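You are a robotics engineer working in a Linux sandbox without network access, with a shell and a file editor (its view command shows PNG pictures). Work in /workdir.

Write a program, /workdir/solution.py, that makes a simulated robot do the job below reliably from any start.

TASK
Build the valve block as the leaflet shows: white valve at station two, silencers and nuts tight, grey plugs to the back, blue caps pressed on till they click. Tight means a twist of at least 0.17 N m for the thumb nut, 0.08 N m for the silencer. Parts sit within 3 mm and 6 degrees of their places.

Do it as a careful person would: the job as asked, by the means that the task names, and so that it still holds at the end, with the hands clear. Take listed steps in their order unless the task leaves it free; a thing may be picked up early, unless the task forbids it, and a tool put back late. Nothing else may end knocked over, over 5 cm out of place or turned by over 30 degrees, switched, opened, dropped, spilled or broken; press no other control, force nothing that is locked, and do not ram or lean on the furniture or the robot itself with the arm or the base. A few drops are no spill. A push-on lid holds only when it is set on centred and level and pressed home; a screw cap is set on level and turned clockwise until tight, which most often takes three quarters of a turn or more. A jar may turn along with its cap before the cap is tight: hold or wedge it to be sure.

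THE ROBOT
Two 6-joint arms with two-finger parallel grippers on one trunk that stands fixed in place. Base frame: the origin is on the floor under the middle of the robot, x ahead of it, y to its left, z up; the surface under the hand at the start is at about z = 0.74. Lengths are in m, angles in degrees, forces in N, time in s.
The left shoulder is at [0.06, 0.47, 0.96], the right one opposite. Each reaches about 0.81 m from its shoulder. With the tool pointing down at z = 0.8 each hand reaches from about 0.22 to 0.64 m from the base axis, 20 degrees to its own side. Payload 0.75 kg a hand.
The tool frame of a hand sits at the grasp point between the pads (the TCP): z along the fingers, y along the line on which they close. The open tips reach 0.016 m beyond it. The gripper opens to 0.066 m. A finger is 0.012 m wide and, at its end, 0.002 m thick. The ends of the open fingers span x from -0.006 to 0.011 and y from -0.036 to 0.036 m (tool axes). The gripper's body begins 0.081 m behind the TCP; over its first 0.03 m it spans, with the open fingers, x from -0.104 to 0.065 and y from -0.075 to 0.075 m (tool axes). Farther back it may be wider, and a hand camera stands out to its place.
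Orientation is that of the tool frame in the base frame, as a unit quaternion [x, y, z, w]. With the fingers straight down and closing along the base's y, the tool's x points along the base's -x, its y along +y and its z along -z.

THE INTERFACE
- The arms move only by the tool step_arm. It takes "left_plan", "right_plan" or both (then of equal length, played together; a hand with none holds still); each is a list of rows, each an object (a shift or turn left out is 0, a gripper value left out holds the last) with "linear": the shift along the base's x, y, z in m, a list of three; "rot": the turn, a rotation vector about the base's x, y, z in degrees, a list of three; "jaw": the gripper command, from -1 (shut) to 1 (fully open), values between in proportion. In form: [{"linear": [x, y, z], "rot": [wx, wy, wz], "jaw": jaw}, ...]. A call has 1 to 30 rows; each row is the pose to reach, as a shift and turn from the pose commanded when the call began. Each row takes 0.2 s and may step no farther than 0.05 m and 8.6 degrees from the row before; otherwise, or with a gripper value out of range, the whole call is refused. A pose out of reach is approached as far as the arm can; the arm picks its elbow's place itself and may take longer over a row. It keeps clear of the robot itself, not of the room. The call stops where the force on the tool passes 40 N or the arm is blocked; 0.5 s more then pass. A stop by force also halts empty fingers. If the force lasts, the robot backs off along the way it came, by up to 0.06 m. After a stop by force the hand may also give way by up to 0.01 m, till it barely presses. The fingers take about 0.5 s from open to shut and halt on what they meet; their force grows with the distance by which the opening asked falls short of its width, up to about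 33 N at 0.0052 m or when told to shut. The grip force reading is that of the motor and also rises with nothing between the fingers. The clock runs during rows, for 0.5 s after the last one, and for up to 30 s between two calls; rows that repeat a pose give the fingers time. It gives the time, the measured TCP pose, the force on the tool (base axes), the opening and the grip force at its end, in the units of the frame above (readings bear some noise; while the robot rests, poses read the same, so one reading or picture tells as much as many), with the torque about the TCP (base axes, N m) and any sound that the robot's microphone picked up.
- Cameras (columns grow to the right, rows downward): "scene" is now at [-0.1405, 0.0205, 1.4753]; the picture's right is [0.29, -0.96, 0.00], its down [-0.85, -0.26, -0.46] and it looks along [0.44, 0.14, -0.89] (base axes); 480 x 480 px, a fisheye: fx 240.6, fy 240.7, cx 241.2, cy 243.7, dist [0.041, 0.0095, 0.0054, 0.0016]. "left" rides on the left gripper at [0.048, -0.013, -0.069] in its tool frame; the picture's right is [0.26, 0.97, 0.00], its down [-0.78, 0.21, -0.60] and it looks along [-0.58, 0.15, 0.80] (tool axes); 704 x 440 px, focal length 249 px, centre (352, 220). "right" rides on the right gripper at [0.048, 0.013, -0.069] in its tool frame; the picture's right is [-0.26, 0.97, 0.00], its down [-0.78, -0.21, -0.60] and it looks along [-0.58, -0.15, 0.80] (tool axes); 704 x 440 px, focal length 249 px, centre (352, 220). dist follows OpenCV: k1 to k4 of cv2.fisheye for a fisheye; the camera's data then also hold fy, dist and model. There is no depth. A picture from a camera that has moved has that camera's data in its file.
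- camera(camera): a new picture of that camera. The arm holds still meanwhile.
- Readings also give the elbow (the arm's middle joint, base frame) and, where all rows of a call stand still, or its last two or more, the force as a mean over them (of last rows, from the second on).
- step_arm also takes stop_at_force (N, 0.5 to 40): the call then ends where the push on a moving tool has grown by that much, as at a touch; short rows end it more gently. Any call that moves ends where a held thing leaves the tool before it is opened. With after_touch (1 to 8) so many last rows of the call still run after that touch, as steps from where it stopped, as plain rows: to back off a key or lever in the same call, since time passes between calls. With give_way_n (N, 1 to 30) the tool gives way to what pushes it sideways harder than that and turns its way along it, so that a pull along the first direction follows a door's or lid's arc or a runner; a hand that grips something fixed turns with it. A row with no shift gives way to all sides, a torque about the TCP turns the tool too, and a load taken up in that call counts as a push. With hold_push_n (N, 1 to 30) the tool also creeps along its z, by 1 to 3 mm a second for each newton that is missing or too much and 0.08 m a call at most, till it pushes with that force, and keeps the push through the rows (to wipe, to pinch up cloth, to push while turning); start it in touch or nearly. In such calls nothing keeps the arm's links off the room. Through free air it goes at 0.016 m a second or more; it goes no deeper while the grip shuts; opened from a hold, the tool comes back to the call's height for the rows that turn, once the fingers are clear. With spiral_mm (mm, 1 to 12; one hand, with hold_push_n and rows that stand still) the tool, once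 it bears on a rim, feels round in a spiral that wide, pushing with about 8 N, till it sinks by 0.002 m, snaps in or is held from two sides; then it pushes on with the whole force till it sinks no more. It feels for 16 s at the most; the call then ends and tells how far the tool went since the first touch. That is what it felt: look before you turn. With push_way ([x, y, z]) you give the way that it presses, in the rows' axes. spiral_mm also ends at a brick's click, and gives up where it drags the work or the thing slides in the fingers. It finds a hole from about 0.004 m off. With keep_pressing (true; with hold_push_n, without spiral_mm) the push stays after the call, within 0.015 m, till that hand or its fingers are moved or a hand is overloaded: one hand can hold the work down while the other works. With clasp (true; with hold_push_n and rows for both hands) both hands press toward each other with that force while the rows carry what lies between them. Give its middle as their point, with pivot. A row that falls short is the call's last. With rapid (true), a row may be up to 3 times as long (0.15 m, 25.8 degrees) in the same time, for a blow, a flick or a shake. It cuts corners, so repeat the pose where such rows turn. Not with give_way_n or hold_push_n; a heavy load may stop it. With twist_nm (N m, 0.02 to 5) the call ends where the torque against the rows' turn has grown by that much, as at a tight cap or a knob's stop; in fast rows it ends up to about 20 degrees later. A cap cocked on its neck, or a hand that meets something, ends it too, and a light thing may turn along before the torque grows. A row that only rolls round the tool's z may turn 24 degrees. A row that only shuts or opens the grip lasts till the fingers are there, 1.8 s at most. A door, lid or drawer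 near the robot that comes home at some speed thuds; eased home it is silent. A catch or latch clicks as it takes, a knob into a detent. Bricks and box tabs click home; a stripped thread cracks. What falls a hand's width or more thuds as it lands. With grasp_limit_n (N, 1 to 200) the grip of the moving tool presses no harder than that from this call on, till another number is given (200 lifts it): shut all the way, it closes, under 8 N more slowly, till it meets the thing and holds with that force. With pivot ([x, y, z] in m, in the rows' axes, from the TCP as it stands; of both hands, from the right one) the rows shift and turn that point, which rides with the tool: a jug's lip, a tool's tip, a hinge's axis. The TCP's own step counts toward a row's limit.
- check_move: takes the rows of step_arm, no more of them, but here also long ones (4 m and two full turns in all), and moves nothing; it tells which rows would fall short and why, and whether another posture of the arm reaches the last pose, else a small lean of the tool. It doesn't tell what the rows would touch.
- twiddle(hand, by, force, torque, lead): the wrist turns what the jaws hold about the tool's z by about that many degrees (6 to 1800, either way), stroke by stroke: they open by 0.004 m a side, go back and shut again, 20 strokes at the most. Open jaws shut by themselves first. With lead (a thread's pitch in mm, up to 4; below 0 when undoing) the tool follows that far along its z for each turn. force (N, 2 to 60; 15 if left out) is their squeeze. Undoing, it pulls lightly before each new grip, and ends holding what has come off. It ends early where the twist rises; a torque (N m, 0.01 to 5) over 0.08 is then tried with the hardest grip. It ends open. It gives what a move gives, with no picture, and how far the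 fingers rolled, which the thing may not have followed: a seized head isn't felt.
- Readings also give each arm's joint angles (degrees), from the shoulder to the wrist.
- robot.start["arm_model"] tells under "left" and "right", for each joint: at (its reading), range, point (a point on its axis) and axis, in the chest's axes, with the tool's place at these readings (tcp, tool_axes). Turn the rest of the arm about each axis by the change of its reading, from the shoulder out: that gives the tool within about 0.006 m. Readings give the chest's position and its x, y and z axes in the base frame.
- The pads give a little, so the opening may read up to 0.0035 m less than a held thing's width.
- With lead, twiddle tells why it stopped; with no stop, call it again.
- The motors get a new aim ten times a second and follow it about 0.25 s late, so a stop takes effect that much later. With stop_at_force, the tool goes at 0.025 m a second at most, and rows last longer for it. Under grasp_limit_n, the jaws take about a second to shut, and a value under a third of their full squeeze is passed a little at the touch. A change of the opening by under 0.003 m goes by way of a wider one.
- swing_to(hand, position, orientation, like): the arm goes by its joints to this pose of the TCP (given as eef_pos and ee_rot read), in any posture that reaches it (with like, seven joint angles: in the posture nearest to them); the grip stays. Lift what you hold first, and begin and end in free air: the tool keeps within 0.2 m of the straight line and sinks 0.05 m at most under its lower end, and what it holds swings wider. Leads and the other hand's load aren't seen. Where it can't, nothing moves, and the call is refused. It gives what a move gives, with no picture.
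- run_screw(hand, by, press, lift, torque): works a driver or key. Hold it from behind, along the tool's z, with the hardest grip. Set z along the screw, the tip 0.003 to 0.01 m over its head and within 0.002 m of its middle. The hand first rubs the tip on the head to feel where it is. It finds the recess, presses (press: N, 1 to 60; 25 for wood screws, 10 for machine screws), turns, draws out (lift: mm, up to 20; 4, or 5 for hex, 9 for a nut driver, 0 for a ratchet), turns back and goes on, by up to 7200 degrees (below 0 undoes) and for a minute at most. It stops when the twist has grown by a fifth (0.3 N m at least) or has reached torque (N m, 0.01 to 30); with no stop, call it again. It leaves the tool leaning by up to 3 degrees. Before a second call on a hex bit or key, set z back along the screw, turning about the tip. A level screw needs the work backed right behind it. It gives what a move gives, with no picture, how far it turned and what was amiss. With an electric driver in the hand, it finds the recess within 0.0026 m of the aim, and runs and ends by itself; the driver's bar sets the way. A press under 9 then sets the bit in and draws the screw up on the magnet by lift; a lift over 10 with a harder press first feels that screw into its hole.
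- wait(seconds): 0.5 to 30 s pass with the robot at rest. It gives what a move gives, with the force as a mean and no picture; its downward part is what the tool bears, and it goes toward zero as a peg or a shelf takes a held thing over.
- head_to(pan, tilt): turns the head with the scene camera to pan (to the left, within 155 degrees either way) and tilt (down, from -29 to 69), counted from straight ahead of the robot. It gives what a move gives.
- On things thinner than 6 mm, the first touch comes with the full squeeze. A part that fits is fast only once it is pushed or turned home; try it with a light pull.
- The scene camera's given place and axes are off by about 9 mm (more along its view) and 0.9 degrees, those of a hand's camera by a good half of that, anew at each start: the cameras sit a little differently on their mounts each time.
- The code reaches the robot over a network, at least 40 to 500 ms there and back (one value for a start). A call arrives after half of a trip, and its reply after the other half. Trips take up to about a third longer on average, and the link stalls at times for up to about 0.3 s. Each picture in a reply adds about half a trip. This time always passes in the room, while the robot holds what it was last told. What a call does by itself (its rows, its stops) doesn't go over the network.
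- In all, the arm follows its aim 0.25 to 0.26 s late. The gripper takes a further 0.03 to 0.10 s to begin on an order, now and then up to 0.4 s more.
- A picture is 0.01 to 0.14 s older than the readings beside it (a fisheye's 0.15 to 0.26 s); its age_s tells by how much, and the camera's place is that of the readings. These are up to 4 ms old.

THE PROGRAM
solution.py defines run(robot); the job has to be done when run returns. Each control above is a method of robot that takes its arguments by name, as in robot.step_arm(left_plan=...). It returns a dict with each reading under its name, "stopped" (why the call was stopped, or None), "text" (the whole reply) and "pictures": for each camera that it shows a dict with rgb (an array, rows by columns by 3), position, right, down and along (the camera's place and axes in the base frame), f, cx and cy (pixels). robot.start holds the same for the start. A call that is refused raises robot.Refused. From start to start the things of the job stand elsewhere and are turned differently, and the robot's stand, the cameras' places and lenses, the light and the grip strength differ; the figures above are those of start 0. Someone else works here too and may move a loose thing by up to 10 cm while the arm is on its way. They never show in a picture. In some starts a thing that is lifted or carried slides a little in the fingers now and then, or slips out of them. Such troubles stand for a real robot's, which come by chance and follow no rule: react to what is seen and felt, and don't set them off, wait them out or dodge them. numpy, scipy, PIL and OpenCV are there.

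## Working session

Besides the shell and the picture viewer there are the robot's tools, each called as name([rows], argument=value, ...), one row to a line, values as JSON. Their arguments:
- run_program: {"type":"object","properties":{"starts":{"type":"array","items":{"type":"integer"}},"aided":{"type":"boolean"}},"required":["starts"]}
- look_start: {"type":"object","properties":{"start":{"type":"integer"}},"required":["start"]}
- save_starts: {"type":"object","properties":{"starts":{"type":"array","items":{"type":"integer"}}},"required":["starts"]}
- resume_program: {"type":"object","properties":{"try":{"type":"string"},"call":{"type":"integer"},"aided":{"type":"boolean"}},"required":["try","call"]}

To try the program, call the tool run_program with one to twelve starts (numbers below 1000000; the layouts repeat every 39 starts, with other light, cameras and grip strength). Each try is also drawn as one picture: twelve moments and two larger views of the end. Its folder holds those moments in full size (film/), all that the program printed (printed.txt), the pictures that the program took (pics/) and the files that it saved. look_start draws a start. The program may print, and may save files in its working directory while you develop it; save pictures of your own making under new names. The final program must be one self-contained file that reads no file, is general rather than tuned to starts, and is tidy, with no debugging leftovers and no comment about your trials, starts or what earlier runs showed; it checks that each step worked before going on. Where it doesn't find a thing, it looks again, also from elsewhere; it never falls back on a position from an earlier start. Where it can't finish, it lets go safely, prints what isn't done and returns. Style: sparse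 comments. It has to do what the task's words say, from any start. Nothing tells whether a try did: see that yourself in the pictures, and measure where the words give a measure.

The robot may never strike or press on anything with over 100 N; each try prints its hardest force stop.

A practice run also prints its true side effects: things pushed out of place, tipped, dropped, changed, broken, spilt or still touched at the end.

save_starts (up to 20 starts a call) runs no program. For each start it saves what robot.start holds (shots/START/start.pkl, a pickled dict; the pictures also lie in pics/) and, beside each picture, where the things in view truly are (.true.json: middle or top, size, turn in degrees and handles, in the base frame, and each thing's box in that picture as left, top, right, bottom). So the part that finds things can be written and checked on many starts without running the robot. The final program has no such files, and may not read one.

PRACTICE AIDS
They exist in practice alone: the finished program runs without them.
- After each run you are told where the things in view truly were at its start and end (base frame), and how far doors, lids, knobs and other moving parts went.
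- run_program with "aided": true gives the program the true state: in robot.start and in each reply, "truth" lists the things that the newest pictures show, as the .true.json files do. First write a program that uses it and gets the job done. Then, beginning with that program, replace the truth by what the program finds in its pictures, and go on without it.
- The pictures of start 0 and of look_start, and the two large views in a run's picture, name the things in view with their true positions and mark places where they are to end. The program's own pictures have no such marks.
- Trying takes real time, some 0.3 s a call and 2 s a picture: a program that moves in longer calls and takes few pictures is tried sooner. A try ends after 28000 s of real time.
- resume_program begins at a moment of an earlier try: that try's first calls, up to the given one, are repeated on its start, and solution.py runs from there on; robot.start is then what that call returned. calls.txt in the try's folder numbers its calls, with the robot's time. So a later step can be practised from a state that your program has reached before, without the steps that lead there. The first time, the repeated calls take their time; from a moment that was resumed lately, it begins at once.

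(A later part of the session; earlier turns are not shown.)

```bash
cd /workdir; cat src/e_vision.py src/f_find.py
```

```text
# ---------------------------------------------------------------- hand cameras

FOCAL, CENTRE, FRAME = 249.0, np.array([351.5, 219.5]), np.array([704, 440])
EDGE_NOISE = 1.8
Fit = collections.namedtuple("Fit", "T quality seen information")


def camera_pose(data):
    u, _, v = np.linalg.svd(np.array([data["right"], data["down"], data["along"]]).T)
    T = pose(np.array(data["position"]) * 1000)
    T[:3, :3] = u @ v
    return T


def project(P):
    return FOCAL * P[..., :2] / np.maximum(P[..., 2:], 1) + CENTRE


def sample(image, uv):
    flat = np.clip(uv, -9e3, 9e3).reshape(len(uv), -1, 2).astype(np.float32)
    return cv2.remap(image, flat, None, cv2.INTER_LINEAR, borderMode=cv2.BORDER_REPLICATE).reshape(*uv.shape[:-1], -1)


def tones(rgb, on_table):
    """Each pixel's blueness, greenness and brightness on a log scale, counted from the mat's."""
    r, g, b = np.log(cv2.GaussianBlur(rgb.astype(np.float32), (0, 0), 0.8) + 6).transpose(2, 0, 1)
    image = np.dstack([b - r, g - (r + b) / 2, (r + g + b) / 3])
    seen = sample(image, on_table)
    seen = seen[(seen[:, 0] > 0.05) & (seen[:, 0] < 0.8) & (abs(seen[:, 1]) < 0.15) & (seen[:, 2] > 4)]
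    if len(seen) < 20:
        return image - np.float32([0.38, 0, 4.7])
    return image - np.median(seen[seen[:, 0] > np.percentile(seen[:, 0], 85) - 0.12], axis=0)


@functools.lru_cache(None)
def fingers(width):
    s = Shape()
    for side in (-1, 1):
        def inner(x, z):
            return np.array([x, side * (width / 2 + 0.102 * (16 - z)), z])

        def outer(x, z):
            return np.array([x, side * (width / 2 + 2.42 + 0.433 * (16 - z)), z])

        face = np.array([0.0, -side, 0.0])
        s.line(inner(6.7, 16), inner(-1, 16), face, -UP, 0, 2)
        s.line(inner(-2.67, 14), inner(-22.32, -40), face, -UP).line(outer(8.09, 14), outer(15.03, -20), face, -UP)
        s.line(inner(-0.3, -7.17), inner(-17.25, -53.68), face, face, 0, 0.5)
        s.line(inner(2.53, -5.9), inner(9.67, -41.69), face, face, 0, 0.5)
        s.solid([f(x, z) for f in (inner, outer) for x, z in ((7.7, 16), (-2, 16), (19, -39), (-22, -39))])
        knuckle = ((19, -38), (24, -43), (26, -50), (24, -57), (-22, -39), (-30, -60), (21, -81), (-30, -81))
        s.solid([[x, side * (width / 2 + y), z] for y in (5.6, 28) for x, z in knuckle])
    return s


class Picture:
    """A hand camera's picture, with the camera's pose and a mask over the fingers."""

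    def __init__(self, rgb, camera, arm=None, q=None):
        self.rgb, self.camera, self.arm, self.q = rgb, camera, arm, q
        self.mask = np.full(rgb.shape[:2], 255, np.uint8)
        self.mask[4:-4, 4:-4] = 0

    def renewed(self):
        """Takes the camera's pose from what is now known of the arm."""
        self.camera = self.arm.camera(self.q)
        return self

    def pixels(self, points):
        return project(apply(inv(self.camera), points))

    def silhouette(self, shape, T, grow=0):
        mask = np.zeros_like(self.mask)
        for corners in shape.corners:
            P = apply(inv(self.camera) @ T, corners)
            if P[:, 2].max() > 5:
                cv2.fillConvexPoly(mask, cv2.convexHull(project(P).round().astype(np.int32)), 255)
        return cv2.dilate(mask, np.ones((2 * grow + 1,) * 2, np.uint8))

    def cover(self, shape, T):
        self.mask |= self.silhouette(shape, T, 3)

    def free(self, uv):
        return sample(self.mask, uv)[..., 0] == 0

    def colours(self):
        """For each colour, how well each pixel matches it, in per cent."""
        uv = lattice(range(8, FRAME[0], 16), range(8, FRAME[1], 16))
        channels = cv2.split(tones(self.rgb, uv[self.free(uv)]))
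        offs = ([np.maximum(low - c, c - high) / soft for c, low, high, soft in zip(channels, ends[::2], ends[1::2], (0.06, 0.04, 0.2))]
                for ends in COLOURS.values())
        return [np.uint8(100 * np.clip(1 - np.max(off, axis=0), 0, 1)) for off in offs]

    @property
    @functools.lru_cache(4)
    def image(self):
        return cv2.GaussianBlur(np.sqrt(self.rgb.astype(np.float32) + 8) * 16, (0, 0), 0.7)

    @property
    @functools.lru_cache(4)
    def grain(self):
        """The strength of the edge at each pixel, times the cosine and sine of twice its direction."""
        soft = cv2.GaussianBlur(self.image, (0, 0), 1.5)
        x, y = cv2.Sobel(soft, -1, 1, 0), cv2.Sobel(soft, -1, 0, 1)
        c, s = (x * x - y * y).sum(2), (2 * x * y).sum(2)
        size = np.hypot(c, s) + 1
        return np.dstack([c, s]) * (np.minimum(np.sqrt(size) / 55, 1) / size)[..., None]

    def showing(self, colour):
        return np.uint8(255 * (self.colours[list(COLOURS).index(colour)] > 90)) & ~self.mask

    def unhidden(self, rows, T, others):
        eye = self.camera[:3, 3]
        for other in others:
            points = apply(T, rows[:, :3])
            if (norm(np.cross(unit(points - eye), other.middle() - eye), axis=1) < other.shape.radius).any():
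                rows = rows[~other.shape.hides(apply(inv(other.T), eye), apply(inv(other.T), points))]
        return rows

    def outline(self, shape, T, others=(), most=9999):
        return self.unhidden(shape.outline(apply(inv(T), self.camera[:3, 3]), most), T, others)

    def likeness(self, shape, T, others=(), shifts=np.zeros(3), most=200):
        """How much of the shape has its own colours; what is out of sight counts against it."""
        whole = shape.face(apply(inv(T), self.camera[:3, 3]), most)
        skin, match, area = self.unhidden(whole, T, others), 0, 1e-6
        for colour in np.unique(skin[:, 7]).astype(int):
            rows = skin[skin[:, 7] == colour]
            uv = project(apply(inv(self.camera) @ T, rows[:, :3]) + (shifts @ self.camera[:3, :3])[..., None, :])
            free = self.free(uv)
            match, area = match + sample(self.colours[colour], uv)[..., 0] * free @ rows[:, 6], area + free @ rows[:, 6]
        return match / 50 / (area + whole[:, 6].sum())

    def rays(self, T, edges):
        """Edge points in the camera's frame, their pixels, and their directions along and across."""
        T = inv(self.camera) @ T
        P = apply(T, edges[:, :3])
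        uv = project(P)
        along = unit(project(P + 0.1 * edges[:, 3:6] @ T[:3, :3].T) - uv)
        return P, uv, along, along[:, ::-1] * [-1, 1]

    def nearest_edges(self, uv, along, across, polarity, radius):
        """The offset and the contrast of the best edge across each point."""
        s = np.arange(-radius - 2, radius + 2.01, 0.5)
        strip = s[:, None, None] * across[:, None, None] + np.array([[-1.0], [0], [1]]) * along[:, None, None]
        profile = sample(self.image, uv[:, None, None] + strip).mean(2)
        step = profile[:, 2:] - profile[:, :-2]
        size = np.where(step.sum(2) * polarity[:, None] < 0, 0, norm(step, axis=2) / 1.73)
        peak = (size[:, 1:-1] >= size[:, :-2]) & (size[:, 1:-1] > size[:, 2:])
        k = (peak * np.sqrt(size[:, 1:-1]) * np.exp(-0.5 * (s[2:-2] / (0.8 * radius)) ** 2)).argmax(1)
        i = np.arange(len(k))
        a, b, c = size[i, k], size[i, k + 1], size[i, k + 2]
        return s[k + 2] + 0.25 * (a - c) / np.minimum(a - 2 * b + c, -1e-6) * peak[i, k], b * peak[i, k]

    def fit(self, shape, T, cov, radii=(6, 4, 3, 2, 2), others=(), start=None):
        """Moves the shape till its edges lie on those of the picture; T and cov are the prior."""
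        prior, stiffness = T, np.linalg.inv(cov)
        T = T if start is None else start
        for n, radius in enumerate(radii):
            if n % 2 == 0:
                edges = self.outline(shape, T, others)
                edges = edges[self.free(self.rays(T, edges)[1])] if len(edges) else edges
            if len(edges) < 10:
                return Fit(prior, 0.0, 0.0, np.zeros((6, 6)))
            P, uv, along, across = self.rays(T, edges)
            offset, contrast = self.nearest_edges(uv, along, across, edges[:, 12], radius)
            weight = np.clip((contrast - 1.5) / 5, 0, 1) * edges[:, 13]
            g = (np.c_[across * FOCAL, -((uv - CENTRE) * across).sum(1)] / P[:, 2:]) @ (inv(self.camera) @ T)[:3, :3]
            J = np.c_[g, np.radians(np.cross(edges[:, :3], g))]
            x, pull = np.zeros(6), stiffness @ twist_of(inv(prior) @ T)
            for scale in (0.6, 0.6, 0.3, 0.3, 0.3):
                w = weight / (1 + ((offset - J @ x) / (radius * scale)) ** 2) ** 2 / EDGE_NOISE ** 2
                x = np.linalg.solve(J.T * w @ J + stiffness, J.T @ (w * offset) - pull)
            T = T @ pose(x[:3], x[3:])
        seen = edges[:, 13].sum()
        return Fit(T, (weight * (abs(offset - J @ x) < 0.8)).sum() / (seen + 3), seen, J.T * w @ J)

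    def search(self, shape, T, span, step, yaws, others=(), keep=4):
        """The poses on a level grid round T that match the picture's edges and colours best."""
        line = step * np.arange(-round(span / step), round(span / step) + 1)
        grid, found = lattice(line, line, [0]), []
        for yaw in yaws:
            turned = yawed(apply(T, shape.middle), yaw) @ T
            edges = self.outline(shape, turned, others, 50 + 1.5 * shape.radius)
            if len(edges):
                P, _, _, across = self.rays(turned, edges)
                uv = project(P + (grid @ self.camera[:3, :3])[:, None])
                (x, y), grain, free = across.T, sample(self.grain, uv), self.free(uv)
                support = np.maximum(grain[..., 0] * (x * x - y * y) + grain[..., 1] * 2 * x * y, 0)
                score = support * free @ edges[:, 13] / (free @ edges[:, 13] + 0.1 * edges[:, 13].sum())
                score *= 0.05 + self.likeness(shape, turned, others, grid, 40) ** 2
                found.append((score.max(), pose(grid[score.argmax()]) @ turned))
        return [T for _, T in sorted(found, key=lambda f: -f[0])[:keep]]


def find_mount(rgb, given, width):
    """The camera's true pose on the tool, from where the open fingers show."""
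    picture, shape = Picture(rgb, given), fingers(round(width))
    P, _, _, across = picture.rays(np.eye(4), shape.edges[shape.edges[:, 13] >= 1])
    line = np.arange(-12, 12.1, 1.5)
    grid = np.array(list(itertools.product(line, line, np.arange(-20, 20.1, 2))), np.float32)
    uv = project(P + grid[:, None])
    grey = cv2.GaussianBlur(np.minimum(picture.image.mean(2), 170), (0, 0), 2)
    score = np.minimum(abs(sample(grey, uv + 3 * across) - sample(grey, uv - 3 * across)), 25).mean((1, 2))
    start = pose(given[:3, :3] @ grid[score.argmax()])
    return tr(x=0.27) @ inv(picture.fit(shape, start, spread(5, 5, 5, 0.5, 0.5, 0.5)).T) @ given


# ---------------------------------------------------------------- finding things

SCORE = operator.attrgetter("score")
RANDOM = np.random.default_rng(0)
LYING = spread(3, 3, 2, 0.5, 0.5, 8)
# The rest is also sought under the seal and the bar on the rest, at these heights.
ALONGSIDE = {("rest", "seal"): 0, ("bar", "rest"): 15}


def scene_pixels(data, points):
    P = apply(inv(camera_pose(data)), points)
    r = np.hypot(P[..., :1], P[..., 1:2]) + 1e-9
    t = np.arctan2(r, P[..., 2:])
    bent = t * np.polyval([*data["dist"][::-1], 1], t * t)
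    return P[..., :2] * bent / r * [data["f"], data["fy"]] + [data["cx"], data["cy"]]


def find_in_scene(data):
    """The rough poses of the manifold and the leaflet, each with a score."""
    image = tones(data["rgb"], scene_pixels(data, lattice(range(300, 700, 15), range(-400, 400, 15), [TABLE])))
    mat = np.float32((abs(image[..., 0]) < 0.17) & (abs(image[..., 2]) < 0.6))
    pale = np.float32(image[..., 0] < -0.17) * np.clip((image[..., 2] + 0.6) / 0.4, 0, 1)

    def best_place(*patches):
        places = lattice(range(300, 1000, 20), range(-300, 301, 25), range(-130, -49, 8))
        for _ in range(3):
            scores = np.zeros(len(places))
            for yaw in np.unique(places[:, 2]):
                chosen = places[:, 2] == yaw
                for points, shows in patches:
                    P = apply(tr(z=TABLE) @ rz(yaw), points) + places[chosen, None] * [1, 1, 0]
                    scores[chosen] += sample(shows, scene_pixels(data, P)).mean((1, 2)) / len(patches)
            best = places[np.argsort(-scores)[:1 if len(places) > 5000 else 12]].mean(0)
            places = best + lattice(range(-16, 17, 4), range(-20, 21, 4), range(-5, 6))
        return tr(*best[:2], TABLE) @ rz(best[2]), scores.max()

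    along = np.linspace(-1, 1, 15)
    block = np.vstack([lattice(150 * along, [-44], [5]), lattice(143 * along, [-20, 0, 24], [DECK])])
    around = np.vstack([lattice(150 * along, [-62, 78], [0]), lattice([-172, 172], 45 * along, [0])])
    sheet = np.vstack([lattice(202 * along, [0.36 * z - 96], [z]) for z in (8, 20, 120, 250)])
    before = np.vstack([lattice(200 * along, [-108], [0]), lattice([-224, 224], 30 * along - 70, [0])])
    return best_place((block, pale), (around, mat)), best_place((sheet, pale * (image[..., 2] > 0.2)), (before, mat))


def place_leaflet(pictures, T):
    """Moves the leaflet till the mat shows just outside its foot and its sides, and not inside them."""
    options = np.array([T @ tr(x, y) @ rz(a) for x, y, a in lattice(range(-28, 29, 4), range(-27, 28, 3), range(-5, 6))])

    def mat(out):
        sides = [(side * (210 + out), 0.36 * z - 97, z) for side in (-1, 1) for z in range(5, 100, 10)]
        P = apply(options, np.vstack([lattice(range(-200, 201, 20), [-97 - out], [0]), sides]))
        return sum(sample(picture.showing("mat"), picture.pixels(P)).mean((1, 2)) for picture in pictures)

    return options[np.argmax(mat(3) - mat(-3) + mat(8) - mat(-8))]


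def blobs(picture, colour, known):
    """The middle and the size of each patch of that colour on the table."""
    mat = cv2.morphologyEx(picture.showing("mat"), cv2.MORPH_OPEN, np.ones((11, 11), np.uint8))
    if not mat.any():
        return []
    patches = picture.showing(colour) & cv2.fillConvexPoly(mat, cv2.convexHull(cv2.findNonZero(mat)), 255)
    for thing in known:
        patches &= ~picture.silhouette(thing.shape, thing.T, 1)
    _, _, stats, centres = cv2.connectedComponentsWithStats(cv2.morphologyEx(patches, cv2.MORPH_OPEN, np.ones((3, 3), np.uint8)))
    return zip(centres[1:], stats[1:, cv2.CC_STAT_AREA])


def rated(picture, kind, fit, others, trust=0):
    """A sighting, scored by its edges, its colours and how it stands out from its surroundings."""
    shape = SHAPES[kind]
    ring = picture.silhouette(shape, fit.T, 5) & ~picture.silhouette(shape, fit.T, 2)
    for other in others:
        if norm(other.middle() - fit.T[:3, 3]) < other.shape.radius + shape.radius:
            ring &= ~picture.silhouette(other.shape, other.T)
    alike = np.count_nonzero(ring & picture.showing(KINDS[kind].colour)) / (1 + np.count_nonzero(ring))
    score = fit.quality * max(trust, picture.likeness(shape, fit.T, others) * (1 - 0.7 * alike))
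    score *= min(1, 1.25 - norm((fit.T - picture.camera)[:3, 3]) / 1200)
    # A nut or cap that lies upside down shows all the edges of an upright one, and more.
    tilt = tilt_of(fit.T)
    return Thing(kind, fit.T, score * (1 if tilt < 45 else 1.15 if tilt > 135 and kind in ("nut", "cap") else 0.88))


def doubt(shape, T, cov):
    """A covariance about the shape's middle and the base's axes, in the shape's frame."""
    return about(inv(T) @ pose(apply(T, shape.middle)), cov)


def best_match(picture, kind, starts, cov, others, radii=(4, 3, 2, 2), trust=0):
    """The best sighting that comes of fitting from each of the starts."""
    shape = SHAPES[kind]
    fits = [picture.fit(shape, T, doubt(shape, T, cov), radii, others) for T in starts]
    return max((rated(picture, kind, fit, others, trust) for fit in fits), key=SCORE, default=Thing(kind, np.eye(4)))


def sightings(picture, kind, known):
    """Things of that kind in the picture, however they lie."""
    shape, eye = SHAPES[kind], picture.camera[:3, 3]
    for thing in known:
        if (kind, thing.kind) in ALONGSIDE and norm(thing.middle() - eye) < 400:
            T = tr(*thing.T[:2, 3], TABLE + ALONGSIDE[kind, thing.kind]) @ rz(yaw_of(thing.T))
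            starts = [picture.search(shape, T @ tr(y=y), 12, 2, (-3, 0, 3), known, 1) for y in range(-48, 49, 24)]
            yield best_match(picture, kind, sum(starts, []), LYING, known)
    for centre, area in blobs(picture, KINDS[kind].colour, known):
        ray = picture.camera[:3, :3] @ np.r_[(centre - CENTRE) / FOCAL, 1]
        best = Thing(kind, np.eye(4))
        for rest, level in itertools.product(KINDS[kind].rests, KINDS[kind].levels):
            depth = (TABLE + level + apply(rest, shape.middle)[2] - eye[2]) / ray[2]
            T = tr(*(eye + depth * ray)[:2], TABLE + level) @ rest
            if (best.score < 0.75 or rest[2, 2] < -0.9) and 0 < depth * norm(ray) < 480 and 0.2 < area / (1 + picture.silhouette(shape, T).sum() / 255) < 2.5:
                span, yaws = 3 + shape.radius / 4, headings(kind, rest, min(18, 500 / shape.radius))
                starts = picture.search(shape, T, span, max(span / 6, depth / 120), yaws, known, 4)
                best = max(best, best_match(picture, kind, starts, LYING, known), key=SCORE)
        if best.score > 0:
            yield best


class Hunt:
    """Seeks a fallen part in several pictures at once; it may lie in any way and on anything."""

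    def __init__(self, pictures, kind, known):
        self.pictures, self.kind, self.known, self.shape = pictures, kind, known, SHAPES[kind]
        self.edges, self.skin = thinned(self.shape.edges, 110), thinned(self.shape.skin, 50)
        self.views = [(picture, self.depth_map(picture), self.unexplained(picture)) for picture in pictures]

    def unexplained(self, picture):
        """The picture's grain, weakened along the edges of the known things."""
        expected = np.zeros_like(picture.grain)
        for thing in self.known:
            _, pixels, alongs, _ = picture.rays(thing.T, picture.outline(thing.shape, thing.T))
            for uv, (x, y) in zip(np.clip(pixels, -99, 999), alongs):
                ends = (np.rint(uv + side * np.array([x, y])).astype(int).tolist() for side in (-2, 2))
                cv2.line(expected, *ends, (y * y - x * x, -2 * x * y), 3)
        return picture.grain - 0.8 * expected * np.maximum(0, dot(picture.grain, expected))[..., None]

    def depth_map(self, picture):
        """How far the known things are from the camera, at every third pixel."""
        v, u = np.mgrid[:FRAME[1]:3, :FRAME[0]:3]
        far = 600 * np.c_[(np.c_[u.ravel(), v.ravel()] - CENTRE) / FOCAL, np.ones(u.size)]
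        cameras = [inv(thing.T) @ picture.camera for thing in self.known]
        ways = [thing.shape.free_way(T[:3, 3], apply(T, far)) for thing, T in zip(self.known, cameras)]
        return np.float32(600 * np.min(ways, axis=0)).reshape(u.shape)

    def tallies(self, picture, depths, grains, poses):
        """For the edges and the skin at each pose: how much matches, is in sight and faces the camera."""
        def seen(rows):
            P, *vectors = (np.float32(rows[:, k:k + 3]) @ turns for k in range(0, rows.shape[1] - 2, 3))
            P += shifts
            uv = project(P)
            return P, uv, picture.free(uv) & (P[..., 2] < sample(depths, uv / 3)[..., 0] - 1.5), vectors

        poses = np.float32(inv(picture.camera) @ poses)
        turns, shifts = poses[:, :3, :3].swapaxes(1, 2), poses[:, None, :3, 3]
        P, uv, clear, (tangent, one, other) = seen(self.edges)
        weight = self.edges[:, 13] * (np.minimum(dot(P, one), dot(P, other)) < 0)
        x, y = np.moveaxis(tangent[..., :2] * P[..., 2:] - P[..., :2] * tangent[..., 2:], 2, 0)
        grain = sample(grains, uv)
        match = np.maximum(0, grain[..., 0] * (y * y - x * x) - grain[..., 1] * 2 * x * y) / (x * x + y * y + 1e-6)
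        found = [dot(weight, match * clear), dot(weight, clear), weight.sum(1)]
        P, uv, clear, (normal,) = seen(self.skin)
        weight = self.skin[:, 6] * np.maximum(0, -dot(P, normal) / np.maximum(P[..., 2], 50))
        match = sum(sample(picture.colours[int(c)], uv)[..., 0] * (self.skin[:, 7] == c) / 100 for c in set(self.skin[:, 7]))
        return np.array(found + [dot(weight, match * clear), dot(weight, clear), weight.sum(1)])

    def scores(self, poses):
        lots = np.array_split(poses, 1 + len(poses) // 500)
        t = sum(np.hstack([self.tallies(*view, lot) for lot in lots]) for view in self.views) + 1e-6
        return (0.1 + t[0] / (t[1] + 0.2 * t[2])) * (0.05 + (t[3] / (t[4] + 0.3 * t[5])) ** 2)

    def shaken(self, poses, shift, turn):
        changes = np.tile(np.eye(4), (len(poses), 1, 1))
        changes[:, :3, :3] = Rotation.from_rotvec(turn * RANDOM.normal(size=(len(poses), 3)), degrees=True).as_matrix()
        changes[:, :3, 3] = shift * RANDOM.normal(size=(len(poses), 3))
        return poses @ pose(self.shape.middle) @ changes @ pose(-self.shape.middle)

    def guesses(self, point, seats):
        """Lets the part come down in many ways, round the point and on the seats, and improves on the likeliest."""
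        relief, lots = Relief(self.known), [[seat @ tr(z=z) @ rz(yaw) for seat in seats for z in (0, 4, 8) for yaw in range(0, 360, 15)]]
        rests = np.array([pose(point) @ rz(yaw) @ rest for yaw in range(360) for rest in KINDS[self.kind].rests])
        for scatter, turn in 3 * list(itertools.product((20, 35, 60), (0, 0, 8, 20, 35))):
            poses = self.shaken(RANDOM.choice(rests, 800), 0, turn)
            poses[:, :2, 3] += scatter * RANDOM.normal(size=(len(poses), 2))
            poses[:, 2, 3] -= relief.over(apply(poses, self.edges[:, :3]), 0)
            lots.append(poses)
        poses = np.vstack(lots)
        scores = self.scores(poses)
        for count, step in zip(np.geomspace(400, 40, 12).astype(int), np.geomspace(4, 1, 12)):
            parents = poses[np.argsort(-scores)[:count]]
            steps = np.tile(np.linspace(0, step, 24), count)[:, None]
            poses = self.shaken(np.repeat(parents, 24, 0), steps, steps * 90 / self.shape.radius)
            scores = self.scores(poses)
            best = 24 * np.arange(count) + scores.reshape(count, 24).argmax(1)
            poses, scores = poses[best], scores[best]
        unlike = []
        for T in poses[np.argsort(-scores)]:
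            near = [other for other in unlike if norm(apply(T - other, self.shape.middle)) < 10]
            if len(near) < 5 and all(abs(apply(T - other, self.shape.points)).max() > 4 for other in near):
                unlike.append(T)
        return unlike[:14] + [lots[0][self.scores(np.array(lots[0])).argmax()]]

    def sighting(self, T, cov):
        """Fits the part in all the pictures together."""
        for radius in (5, 4, 3, 2):
            prior, floor = (doubt(self.shape, T, c) for c in (cov, spread(1, 1, 1, 0, 0, 0)))
            fits = [picture.fit(self.shape, T, prior, (radius, 2), self.known) for picture in self.pictures]
            weights = [np.linalg.solve(np.eye(6) + fit.information @ floor, fit.information) + 0.01 * np.eye(6) for fit in fits]
            x = np.linalg.solve(sum(weights), sum(w @ twist_of(inv(T) @ fit.T) for w, fit in zip(weights, fits)))
            T = T @ pose(x[:3], x[3:])
        scores = [best_match(picture, self.kind, [T], spread(*[0.5] * 6), self.known, (2, 2)).score for picture in self.pictures]
        return Thing(self.kind, T, np.average(scores, weights=[fit.seen ** 2 + 1 for fit in fits]))

    def sightings(self, point, seats):
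        level = [thing.T for picture in self.pictures for thing in sightings(picture, self.kind, self.known) if thing.score > 0.25]
        for T in self.guesses(point, seats):
            thing = self.sighting(T, spread(3, 3, 3, 6, 6, 6))
            thing.score *= 0.9
            yield thing
            rest = min(KINDS[self.kind].rests, key=lambda rest: tilt_of(thing.T @ inv(rest)))
            if tilt_of(thing.T @ inv(rest)) < 20:
                flat = rz(yaw_of(thing.T @ inv(rest))) @ rest
                level.append(pose(thing.middle() - apply(flat, self.shape.middle)) @ flat)
        yield from (self.sighting(T, spread(3, 3, 2, 0.1, 0.1, 6)) for T in level)


def gap(corners, point):
    """How far a point is outside the corners' hull, seen from above."""
    return -cv2.pointPolygonTest(cv2.convexHull(np.float32(corners[:, :2])), tuple(map(float, point[:2])), True)
```

```bash
cd /workdir; cat src/g_arm.py src/h_plan.py
```

```text
# ---------------------------------------------------------------- calibration

def gravity(hand, q):
    """The arm's own weight as a torque on each joint (N m)."""
    T, points, axes = chain(hand, q)
    centres = (points[1] + points[2]) / 2, (points[2] + points[3]) / 2, 0.55 * points[4] + 0.45 * T[:3, 3]
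    levers = sum((c - points) * (np.arange(6) <= last)[:, None] for c, last in zip(centres, (1, 2, 4)))
    return 0.00785 * (levers[:, 0] * axes[:, 1] - levers[:, 1] * axes[:, 0])


class Belief:
    """A Kalman filter over both arms' errors and the manifold's place on the table."""
    # Joint offsets, sag, shift and tilt of the stand, shift and turn of the camera.
    ARM = [0.9, 0.5, 0.4, 2, 3.5, 2.5] + [0.05, 0.1, 0.15, 0.15] + [6, 6, 6, 0.3, 0.3] + [0.25] * 3 + [0.12] * 3

    def __init__(self):
        self.x, self.cov = np.zeros(45), spread(*self.ARM, *self.ARM, 0, 0, 0)

    def errors(self, hand, x=None):
        return (self.x if x is None else x)[21 * HANDS.index(hand):][:21]

    def tool(self, hand, q, load, x=None):
        e = self.errors(hand, x)
        return pose(e[10:13], (*e[13:15], 0)) @ forward(hand, q + e[:6] + np.r_[0, e[6:10], 0] * load)

    def lens(self, hand, x=None):
        e = self.errors(hand, x)
        return pose(e[15:18], e[18:])

    def rough_joints(self, hand, T):
        e = self.errors(hand)
        return backward(hand, inv(pose(e[10:13], (*e[13:15], 0))) @ T) - e[:6]

    def joints(self, hand, T):
        q = self.rough_joints(hand, T)
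        return q - np.r_[0, self.errors(hand)[6:10], 0] * gravity(hand, q)

    def manifold(self, x=None):
        x = self.x if x is None else x
        return pose((x[42], x[43], TABLE), (0, 0, x[44]))

    def put_manifold(self, T, shift, turn):
        self.x[42:] = T[0, 3], T[1, 3], yaw_of(T)
        self.doubt_manifold(shift, turn)

    def doubt_manifold(self, shift, turn):
        self.cov[42:, 42:] += spread(shift, shift, turn)

    def slopes(self, view, hand, x):
        here, A = inv(view(x)), np.zeros((6, 45))
        for k in np.r_[21 * HANDS.index(hand) + np.arange(21), 42:45]:
            A[:, k] = twist_of(here @ view(x + 0.01 * np.eye(45)[k])) / 0.01
        return A

    def update(self, view, hand, fit, floor):
        """view(x) is the manifold's pose in a picture for the state x; fit is where it was found."""
        x, prior = self.x, view(self.x)
        A = self.slopes(view, hand, x)
        noise = np.linalg.inv(fit.information + 1e-6 * np.eye(6))
        pull = noise @ np.linalg.solve(A @ self.cov @ A.T + floor, twist_of(inv(prior) @ fit.T))
        for _ in range(4):
            gain = self.cov @ A.T @ np.linalg.inv(A @ self.cov @ A.T + floor + noise)
            x, last = self.x + gain @ (twist_of(inv(view(x)) @ fit.T) + pull + A @ (x - self.x)), x
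            if abs(x - last).max() < 0.3:
                break
            A = self.slopes(view, hand, x)
        keep = np.eye(45) - gain @ A
        self.x, self.cov = x, keep @ self.cov @ keep.T + gain @ (floor + noise) @ gain.T


# ---------------------------------------------------------------- arms

JOINT_SIGNS = {"left": np.array([-1, 1, 1, -1, 1, -1]), "right": np.ones(6)}
SAG = np.array([0, 0.195, 0.09, 0.6, 0.6, 0])
FRICTION = np.array([0.13, 0.75, 0.45, 0.15, 0.28, 0.25])
# Each joint comes to a low pose from the same side, so that its friction always acts alike.
RUN_IN = np.array([0.6, 2.0, 1.4, -1.2, -3.0, 1.5])
OPEN = 66.0
PAD = np.array([3.1, 0, 14.0])


def rows_between(hand, a, b, shift=45.0):
    """How many rows it takes to go straight from one set of joint angles to another."""
    n = 1
    while True:
        Ts = [forward(hand, q) for q in np.linspace(a, b, n + 1)]
        worst = max(max(norm(t[:3]) / shift, norm(t[3:]) / 8.2) for t in (twist_of(inv(s) @ T) for s, T in zip(Ts, Ts[1:])))
        if worst <= 1:
            return n
        n = int(np.ceil(n * worst))


def play(plans, **options):
    """Runs rows of joint aims, a list for each arm. Returns why they were stopped, or None."""
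    for first in range(0, len(next(iter(plans.values()))), 30):
        parts = {arm: aims[first:first + 30] for arm, aims in plans.items()}
        reply = next(iter(plans)).robot.step_arm(**{arm.hand + "_plan": arm.rows(aims) for arm, aims in parts.items()}, **options)
        for arm, aims in parts.items():
            arm.note(reply)
            arm.aim = arm.resting_aim() if reply["stopped"] else arm.aims_for([arm.q])[0] if arm.fell_short else aims[-1]
        if reply["stopped"]:
            return reply["stopped"]
    return None


class Arm:
    def __init__(self, robot, hand, belief):
        self.robot, self.hand, self.belief = robot, hand, belief
        self.snapped = False
        self.note(robot.start)
        self.aim, self.way, self.sides = self.q, np.zeros(6), RUN_IN
        self.held, self.grip, self.source = None, None, None
        data = robot.start["pictures"][hand]
        side = 1 if hand == "left" else -1
        self.given_mount = camera_pose({"position": (0.048, -0.0128 * side, -0.0694), "right": (0.2567 * side, 0.9665, 0),
                                        "down": (-0.7747, 0.2058 * side, -0.5978), "along": (-0.5778, 0.1535 * side, 0.8016)})
        self.mount = find_mount(data["rgb"], self.given_mount, self.width)

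    def fused(self, q, T, turn_weight):
        weights = np.r_[1, 1, 1, [turn_weight] * 3]
        here = forward(self.hand, q)
        J = weights[:, None] * self.slopes(q)
        miss = weights * np.r_[(T - here)[:3, 3], turn_of(T @ inv(here))]
        return q + np.linalg.solve(J.T @ J + 4 * np.eye(6), J.T @ miss)

    def note(self, reply):
        read = {key[len(self.hand) + 1:]: np.array(value) for key, value in reply.items() if key.startswith(self.hand)}
        q = read["joint angles"][[0, 1, 3, 4, 5, 6]] * JOINT_SIGNS[self.hand]
        self.q = self.fused(q, pose(1000 * read["eef_pos"]), 0)
        self.width = 1000 * float(read["gripper_width"])
        self.snapped = "pop" not in reply["text"] and (self.snapped or "snap" in reply["text"])
        self.fell_short = f"{self.hand} hand out of reach" in reply["text"]
        self.force, self.torque = read["contact_force"], read["ft_torque"]

    def slopes(self, q, point=(0, 0, 0)):
        """Shift (mm) and turn (degrees) of a point of the tool for a degree of each joint."""
        T, points, axes = chain(self.hand, q)
        return np.c_[np.radians(np.cross(axes, apply(T, point) - points)), axes].T

    def tool(self, q=None):
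        q = self.q if q is None else q
        return self.belief.tool(self.hand, q, gravity(self.hand, q))

    def joints(self, T):
        return self.belief.joints(self.hand, T)

    def strain(self, T):
        return strain(self.belief.rough_joints(self.hand, T))

    def rows(self, aims):
        start = forward(self.hand, self.aim)
        return [{"linear": ((T - start)[:3, 3] / 1000).tolist(), "rot": turn_of(T @ inv(start)).tolist()}
                for T in (forward(self.hand, q) for q in aims)]

    def resting_aim(self):
        return self.q - SAG * gravity(self.hand, self.q)

    def command(self, aims):
        rows = [self.aim]
        for aim in aims:
            rows += list(np.linspace(rows[-1], aim, rows_between(self.hand, rows[-1], aim) + 1)[1:])
        return play({self: rows[1:]})

    def aims_for(self, path):
        """What to command so that the joints follow the path despite their sag and friction."""
        aims, last = [], self.q
        for q in path:
            load = gravity(self.hand, q)
            self.way, last = np.clip(self.way + (q - last) / 0.15, -1, 1), q
            aims.append(q - SAG * load + self.way * (FRICTION + [0, 0.058 * load[1], 0, 0, 0, 0]))
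        return aims

    def move(self, path):
        return self.command(self.aims_for(path))

    def steer(self, q, sides, wanted, point=PAD):
        """A small step in which no joint but the last turns back against its friction, and how badly it misses."""
        weights = np.array([1, 1, 0.5, 0.5, 0.5, 1])
        A = np.vstack([weights[:, None] * self.slopes(q, point) * np.sign(sides), 0.1 * np.eye(6)])
        found = lsq_linear(A, np.r_[weights * wanted, np.zeros(6)], ([0, 0, 0, 0, 0, -np.inf], np.inf), method="bvls")
        return np.sign(sides) * found.x, found.cost

    def sides_for(self, T):
        """A run-in from which the tool can go on downward and to any side."""
        q, slants = self.joints(T), lattice((-0.35, 0.35), (-0.35, 0.35), [-1], [0], [0], [0])
        choices = RUN_IN * lattice((1, -1), [1], [1], (1, -1), (1, -1), [1])
        return min(choices, key=lambda sides: max(0.03, *(self.steer(q, sides, slant)[1] for slant in slants)))

    def run_in(self, T, path=()):
        """Goes along the path and on to T, and reckons the command, which drifts, from where it ends."""
        self.sides = self.sides_for(T)
        stopped = self.move([*path, *(self.joints(T) - k * self.sides for k in (1, 1, 0.5, 0.15, 0, 0))])
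        if not stopped:
            self.aim = self.aims_for([self.q])[0]
        return stopped

    def ease(self, push=0.0):
        """Aims the arm so that it stays where it is and bears down with so many newtons."""
        self.way = np.zeros(6)
        torques = -push * np.degrees(self.slopes(self.q, PAD)[2]) / 1000
        return self.command([self.resting_aim() + SAG * torques] * 2)

    def unload(self):
        """Takes the push off the shoulder alone, whose friction keeps the hand from rising."""
        self.command([np.r_[self.resting_aim()[:2], self.aim[2:]]] * 2)

    def raised(self, q, height):
        """The joint angles with the tool at least that high, drawn in where the reach ends."""
        T = self.tool(q)
        if T[2, 3] >= height:
            return q
        T[2, 3] = height
        inward = pose(unit((SHOULDER[self.hand] - apply(T, (0, 0, -HAND))) * [1, 1, 0]))
        while (up := self.joints(T))[2] < min(JOINT_LOW[2], q[2] - 2):
            T = inward @ T
        return np.r_[up[:5], q[5] + wrap(up[5] - q[5])]

    def lift(self, by):
        heights = self.tool()[2, 3] + np.r_[np.arange(4, by, 12), by, by]
        return self.move([self.raised(self.q, z) for z in heights])

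    def roll(self, to, step=23.0, **options):
        angles = np.linspace(self.aim[5], to, 2 + int(abs(to - self.aim[5]) / step))[1:]
        return play({self: [np.r_[self.aim[:5], a] for a in angles]}, **options)

    def jaws(self, width):
        row = {"jaw": float(np.clip(2 * width / OPEN - 1, -1, 1))}
        reply = self.robot.step_arm(**{self.hand + "_plan": [row]})
        self.note(reply)
        if reply["stopped"]:
            self.aim = self.resting_aim()

    def miss(self, T, point):
        here = self.tool()
        return np.r_[apply(T, point) - apply(here, point), turn_of(T @ inv(here))]

    def edge_to(self, T, point):
        miss = self.miss(T, point)
        step, _ = self.steer(self.q, self.sides, miss - np.clip(0.5 * miss, -0.5, 0.5), point)
        return self.command([self.aim + step] * 2)

    def home_in(self, T, point, tolerance, drop=14):
        """Comes down till a point of the tool is just over its place in T, anew if it strays."""
        miss = self.miss(T, point)
        for attempt in range(5):
            if attempt or norm(miss[:2]) > 3 or norm(miss[3:]) > 1.5 or abs(drop + 1 + miss[2]) > 7:
                rise = [self.raised(self.q, z) for z in np.arange(self.tool()[2, 3] + 6, T[2, 3] + drop, 8)]
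                if self.run_in(tr(z=drop) @ T, rise):
                    raise Trouble("the hand met something")
            for _ in range(12):
                miss, borne = self.miss(T, point), self.force[2] > 14
                if -miss[2] < 4 + 5 * (self.fell_short or borne) and norm(miss[:2]) < tolerance * (1 + attempt / 3):
                    return
                if -miss[2] < 1 + 8 * self.fell_short or borne:
                    break
                if self.edge_to(tr(z=max(2, -0.6 * miss[2] - 1)) @ T, point):
                    raise Trouble("the hand met something")

    def sink(self, T, point, beyond=2, guided=0):
        """Goes down toward T in short steps till something bears the tool; more firmly where it is guided."""
        lag, height = 0, -self.miss(T, point)[2]
        while lag < (12 if 3 < height < guided else 4) and height > -beyond:
            step, before = np.clip(height + 1, 3, 6), height
            if height < guided:
                T = pose(self.miss(T, point)[:3] * [-0.5, -0.5, 0]) @ T
            self.edge_to(tr(z=height - step - 0.5) @ T, point)
            height = -self.miss(T, point)[2]
            lag = max(0, lag + step - (before - height) - 0.5)

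    def look(self):
        data = self.robot.camera(camera=self.hand)["pictures"][self.hand]
        self.q = self.fused(self.q, camera_pose(data) @ inv(self.given_mount), 3)
        picture = Picture(data["rgb"], self.camera(), self, self.q)
        picture.cover(fingers(round(self.width)), self.tool())
        return picture

    def camera(self, q=None):
        return self.tool(q) @ self.mount @ self.belief.lens(self.hand)


# ---------------------------------------------------------------- planning

Grip = collections.namedtuple("Grip", "T width cost")
Move = collections.namedtuple("Move", "thing arm grip place seat")
HANDLING = 14.0
TRUNK = lattice((60, 165), (-890, 890), [885])


@functools.lru_cache(None)
def hand_points(width):
    """Points on the fingers, and sparser ones on the camera and the gripper's body."""
    tips = [(x, side * (width / 2 + y), 16 - d) for side in (-1, 1) for d in range(0, 57, 4)
            for x in np.linspace(-1.7 - 0.364 * d, 8 + 0.21 * d, 4 + d // 8) for y in np.linspace(0.1 * d, 2.4 + 0.433 * d, 2 + d // 20)]
    body = [(x, side * (width / 2 + y), -50) for side in (-1, 1) for x in range(-30, 27, 8) for y in (6, 13, 20, 28)]
    body += list(itertools.product((40, 50, 60), range(-25, 26, 10), [-60]))
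    body += list(itertools.product(range(-30, 31, 10), range(-75, 76, 10), [-81]))
    body += list(itertools.product(range(-104, -30, 10), range(-25, 26, 10), [-81]))
    body += list(itertools.product([-104], (-25, 25), [-125])) + list(itertools.product((-40, 40), (-40, 40), (-150, -200)))
    return np.array(tips), np.array(body, float)


def over_table(T, width, depth=0):
    """The tool's pose, raised if its fingers would be more than depth under the table's top."""
    return tr(z=max(0, TABLE - depth - apply(T, hand_points(round(width))[0])[:, 2].min())) @ T


class Relief:
    """A height map of what stands on the table, widened by several margins."""
    CELL, CORNER, MARGINS = 2.0, np.array([60.0, -900.0]), (2, 4, 6, 10, 14)

    def __init__(self, things, solids=()):
        heights = np.full((900, 520), TABLE, np.float32)
        solids = [TRUNK, *solids, *(apply(thing.T, corners) for thing in things for corners in thing.shape.corners)]
        for P in sorted(solids, key=lambda P: P[:, 2].max()):
            cells = (16 * (P[:, :2] - self.CORNER) / self.CELL).astype(np.int32)
            cv2.fillConvexPoly(heights, cv2.convexHull(cells), P[:, 2].max(), shift=4)
        self.maps = [cv2.dilate(heights, cv2.getStructuringElement(cv2.MORPH_ELLIPSE, (m + 1, m + 1))) for m in self.MARGINS]

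    def cells(self, points):
        cells = np.clip((points[..., :2] - self.CORNER) / self.CELL + 0.5, 0, (519, 899)).astype(int)
        return cells[..., 1], cells[..., 0]

    def over(self, points, level):
        """How far the lowest of the points is over the relief."""
        return (points[..., 2] - self.maps[level][self.cells(points)]).min(-1)

    def room(self, points):
        """How far each point is from the nearest thing, seen from above."""
        return self.CELL * cv2.distanceTransform(np.uint8(self.maps[0] == TABLE), cv2.DIST_L2, 5)[self.cells(points)]

    def crowding(self, tools, width):
        """For each tool pose, a cost that grows as the hand's room shrinks."""
        tips, body = (apply(tools, P) for P in hand_points(round(width)))
        costs = np.full(len(tools), np.inf)
        for level, cost in ((2, 0), (1, 3), (0, 12)):
            left = np.flatnonzero(costs > cost)
            costs[left[(self.over(tips[left], level) > -2.5) & (self.over(body[left], level + 2) > 3 + 4 * level)]] = cost
        return costs


def block_before(kind, manifold):
    """The solids of the parts that are mounted before the last one of that kind."""
    last = max(n for n, step in enumerate(STEPS) if step[0] == kind)
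    return [apply(manifold @ seat, corners) for earlier, seat in STEPS[:last] for corners in SHAPES[earlier].corners]


def viewpoint(arm, relief, target, distance, turn=0, lean=0):
    """A tool pose, as near to the asked one as the arm allows, whose camera shows the target."""
    toward = target - SHOULDER[arm.hand]
    yaw = np.degrees(np.arctan2(toward[1], toward[0]))
    options = lattice(turn * np.array([1, 0.7, 0.4, 0]), range(0, 55, 6), distance + np.array([0, 30, 60, 100, 150]))
    tools = np.array([rz(yaw + a) @ DOWN @ ry(-b) for a, b, _ in options])
    tools[:, :3, 3] = [target - apply(T @ arm.mount, d * unit([0, -0.3, 1])) for T, d in zip(tools, options[:, 2])]
    costs = arm.strain(tools) + relief.crowding(tr(z=-30) @ tools, OPEN) + norm((options - [turn, lean, distance]) / [8, 5, 15], axis=1)
    return tools[costs.argmin()] if costs.min() < np.inf else None


def pinches(frame, yaws, width, cost, pad=PAD):
    return [Grip(frame @ rz(yaw) @ DOWN @ ry(lean) @ tr(*-pad), width, cost) for yaw in yaws for lean in np.arange(-180, 180, 7.5)]


def pinch_yaws(kind):
    return range(0, 360, 180 if KINDS[kind].period else 30)


@functools.lru_cache(None)
def grips_for(kind):
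    pad = PAD * [kind not in TWISTS, 1, 1]
    return [grip for frame, width, cost in PINCHES[kind] for grip in pinches(frame, pinch_yaws(kind), width, cost, pad)]


def rough_grips(kind):
    """Grips that will do for fetching a part, though not for fitting it."""
    if kind == "seal":
        return [grip for x, roll in lattice(range(-45, 46, 15), range(-35, 36, 7))
                for grip in pinches(tr(x) @ rx(roll) @ tr(z=1 - abs(roll) / 2.1), (0, 180), round(56 - roll ** 2 / 160), 20 + abs(x) / 3)]
    shifts = [tr(x) for x in (-40, -20, 20, 40)] if kind == "bar" else [tr(z=4)]
    skews = [rx(a) for a in (-8, 8)] + [rz(a) for a in (-24, -12, 12, 24) if KINDS[kind].period]
    grips = [grip for frame, width, _ in PINCHES[kind] for change in shifts + skews
             for grip in pinches(frame @ change, pinch_yaws(kind), width + abs(round(yaw_of(change) / 8)), 10 + norm(twist_of(change)) / 2)]
    return grips + (pinches(tr(0, STEM_Y, 50), range(0, 360, 20), 9, 0) if "valve" in kind else [])


def grip_costs(arms, grips, T, relief=None, play=0, lean=58):
    """For each arm and grip, the cost of holding a part at T and of opening the jaws by play there."""
    tools, widths, costs = (np.array(column) for column in zip(*grips))
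    tools = T @ tools
    leans, rolls = np.degrees(np.arccos(np.clip(-tools[:, 2, 2], -1, 1))), abs(tools[:, 2, 1])
    costs = costs + (leans / 10) ** 2 + 100 * np.maximum(0, rolls - 0.15)
    table = np.full((len(arms), len(grips)), np.inf)
    for width in np.unique(widths):
        k = np.flatnonzero((widths == width) & (leans < lean) & (rolls < 0.65))
        table[:, k] = [np.maximum(arm.strain(tools[k]), arm.strain(tr(z=40) @ tools[k])) for arm in arms]
        k = k[np.isfinite(table[:, k]).any(0)]
        table[:, k] += costs[k] + (relief.crowding(tools[k], min(OPEN, width + play)) if relief else 0)
    return table


def seat_costs(arms, kind, manifold, seat, relief=None):
    """The poses in which a part fills its seat, and the costs of the grips in each."""
    seats = [seat @ rz(a) for a in range(0, 360, KINDS[kind].period or 30)]
    return seats, np.array([grip_costs(arms, grips_for(kind), tr(z=3) @ manifold @ T, relief, 6, 1 if kind in TWISTS else 40) for T in seats])
```

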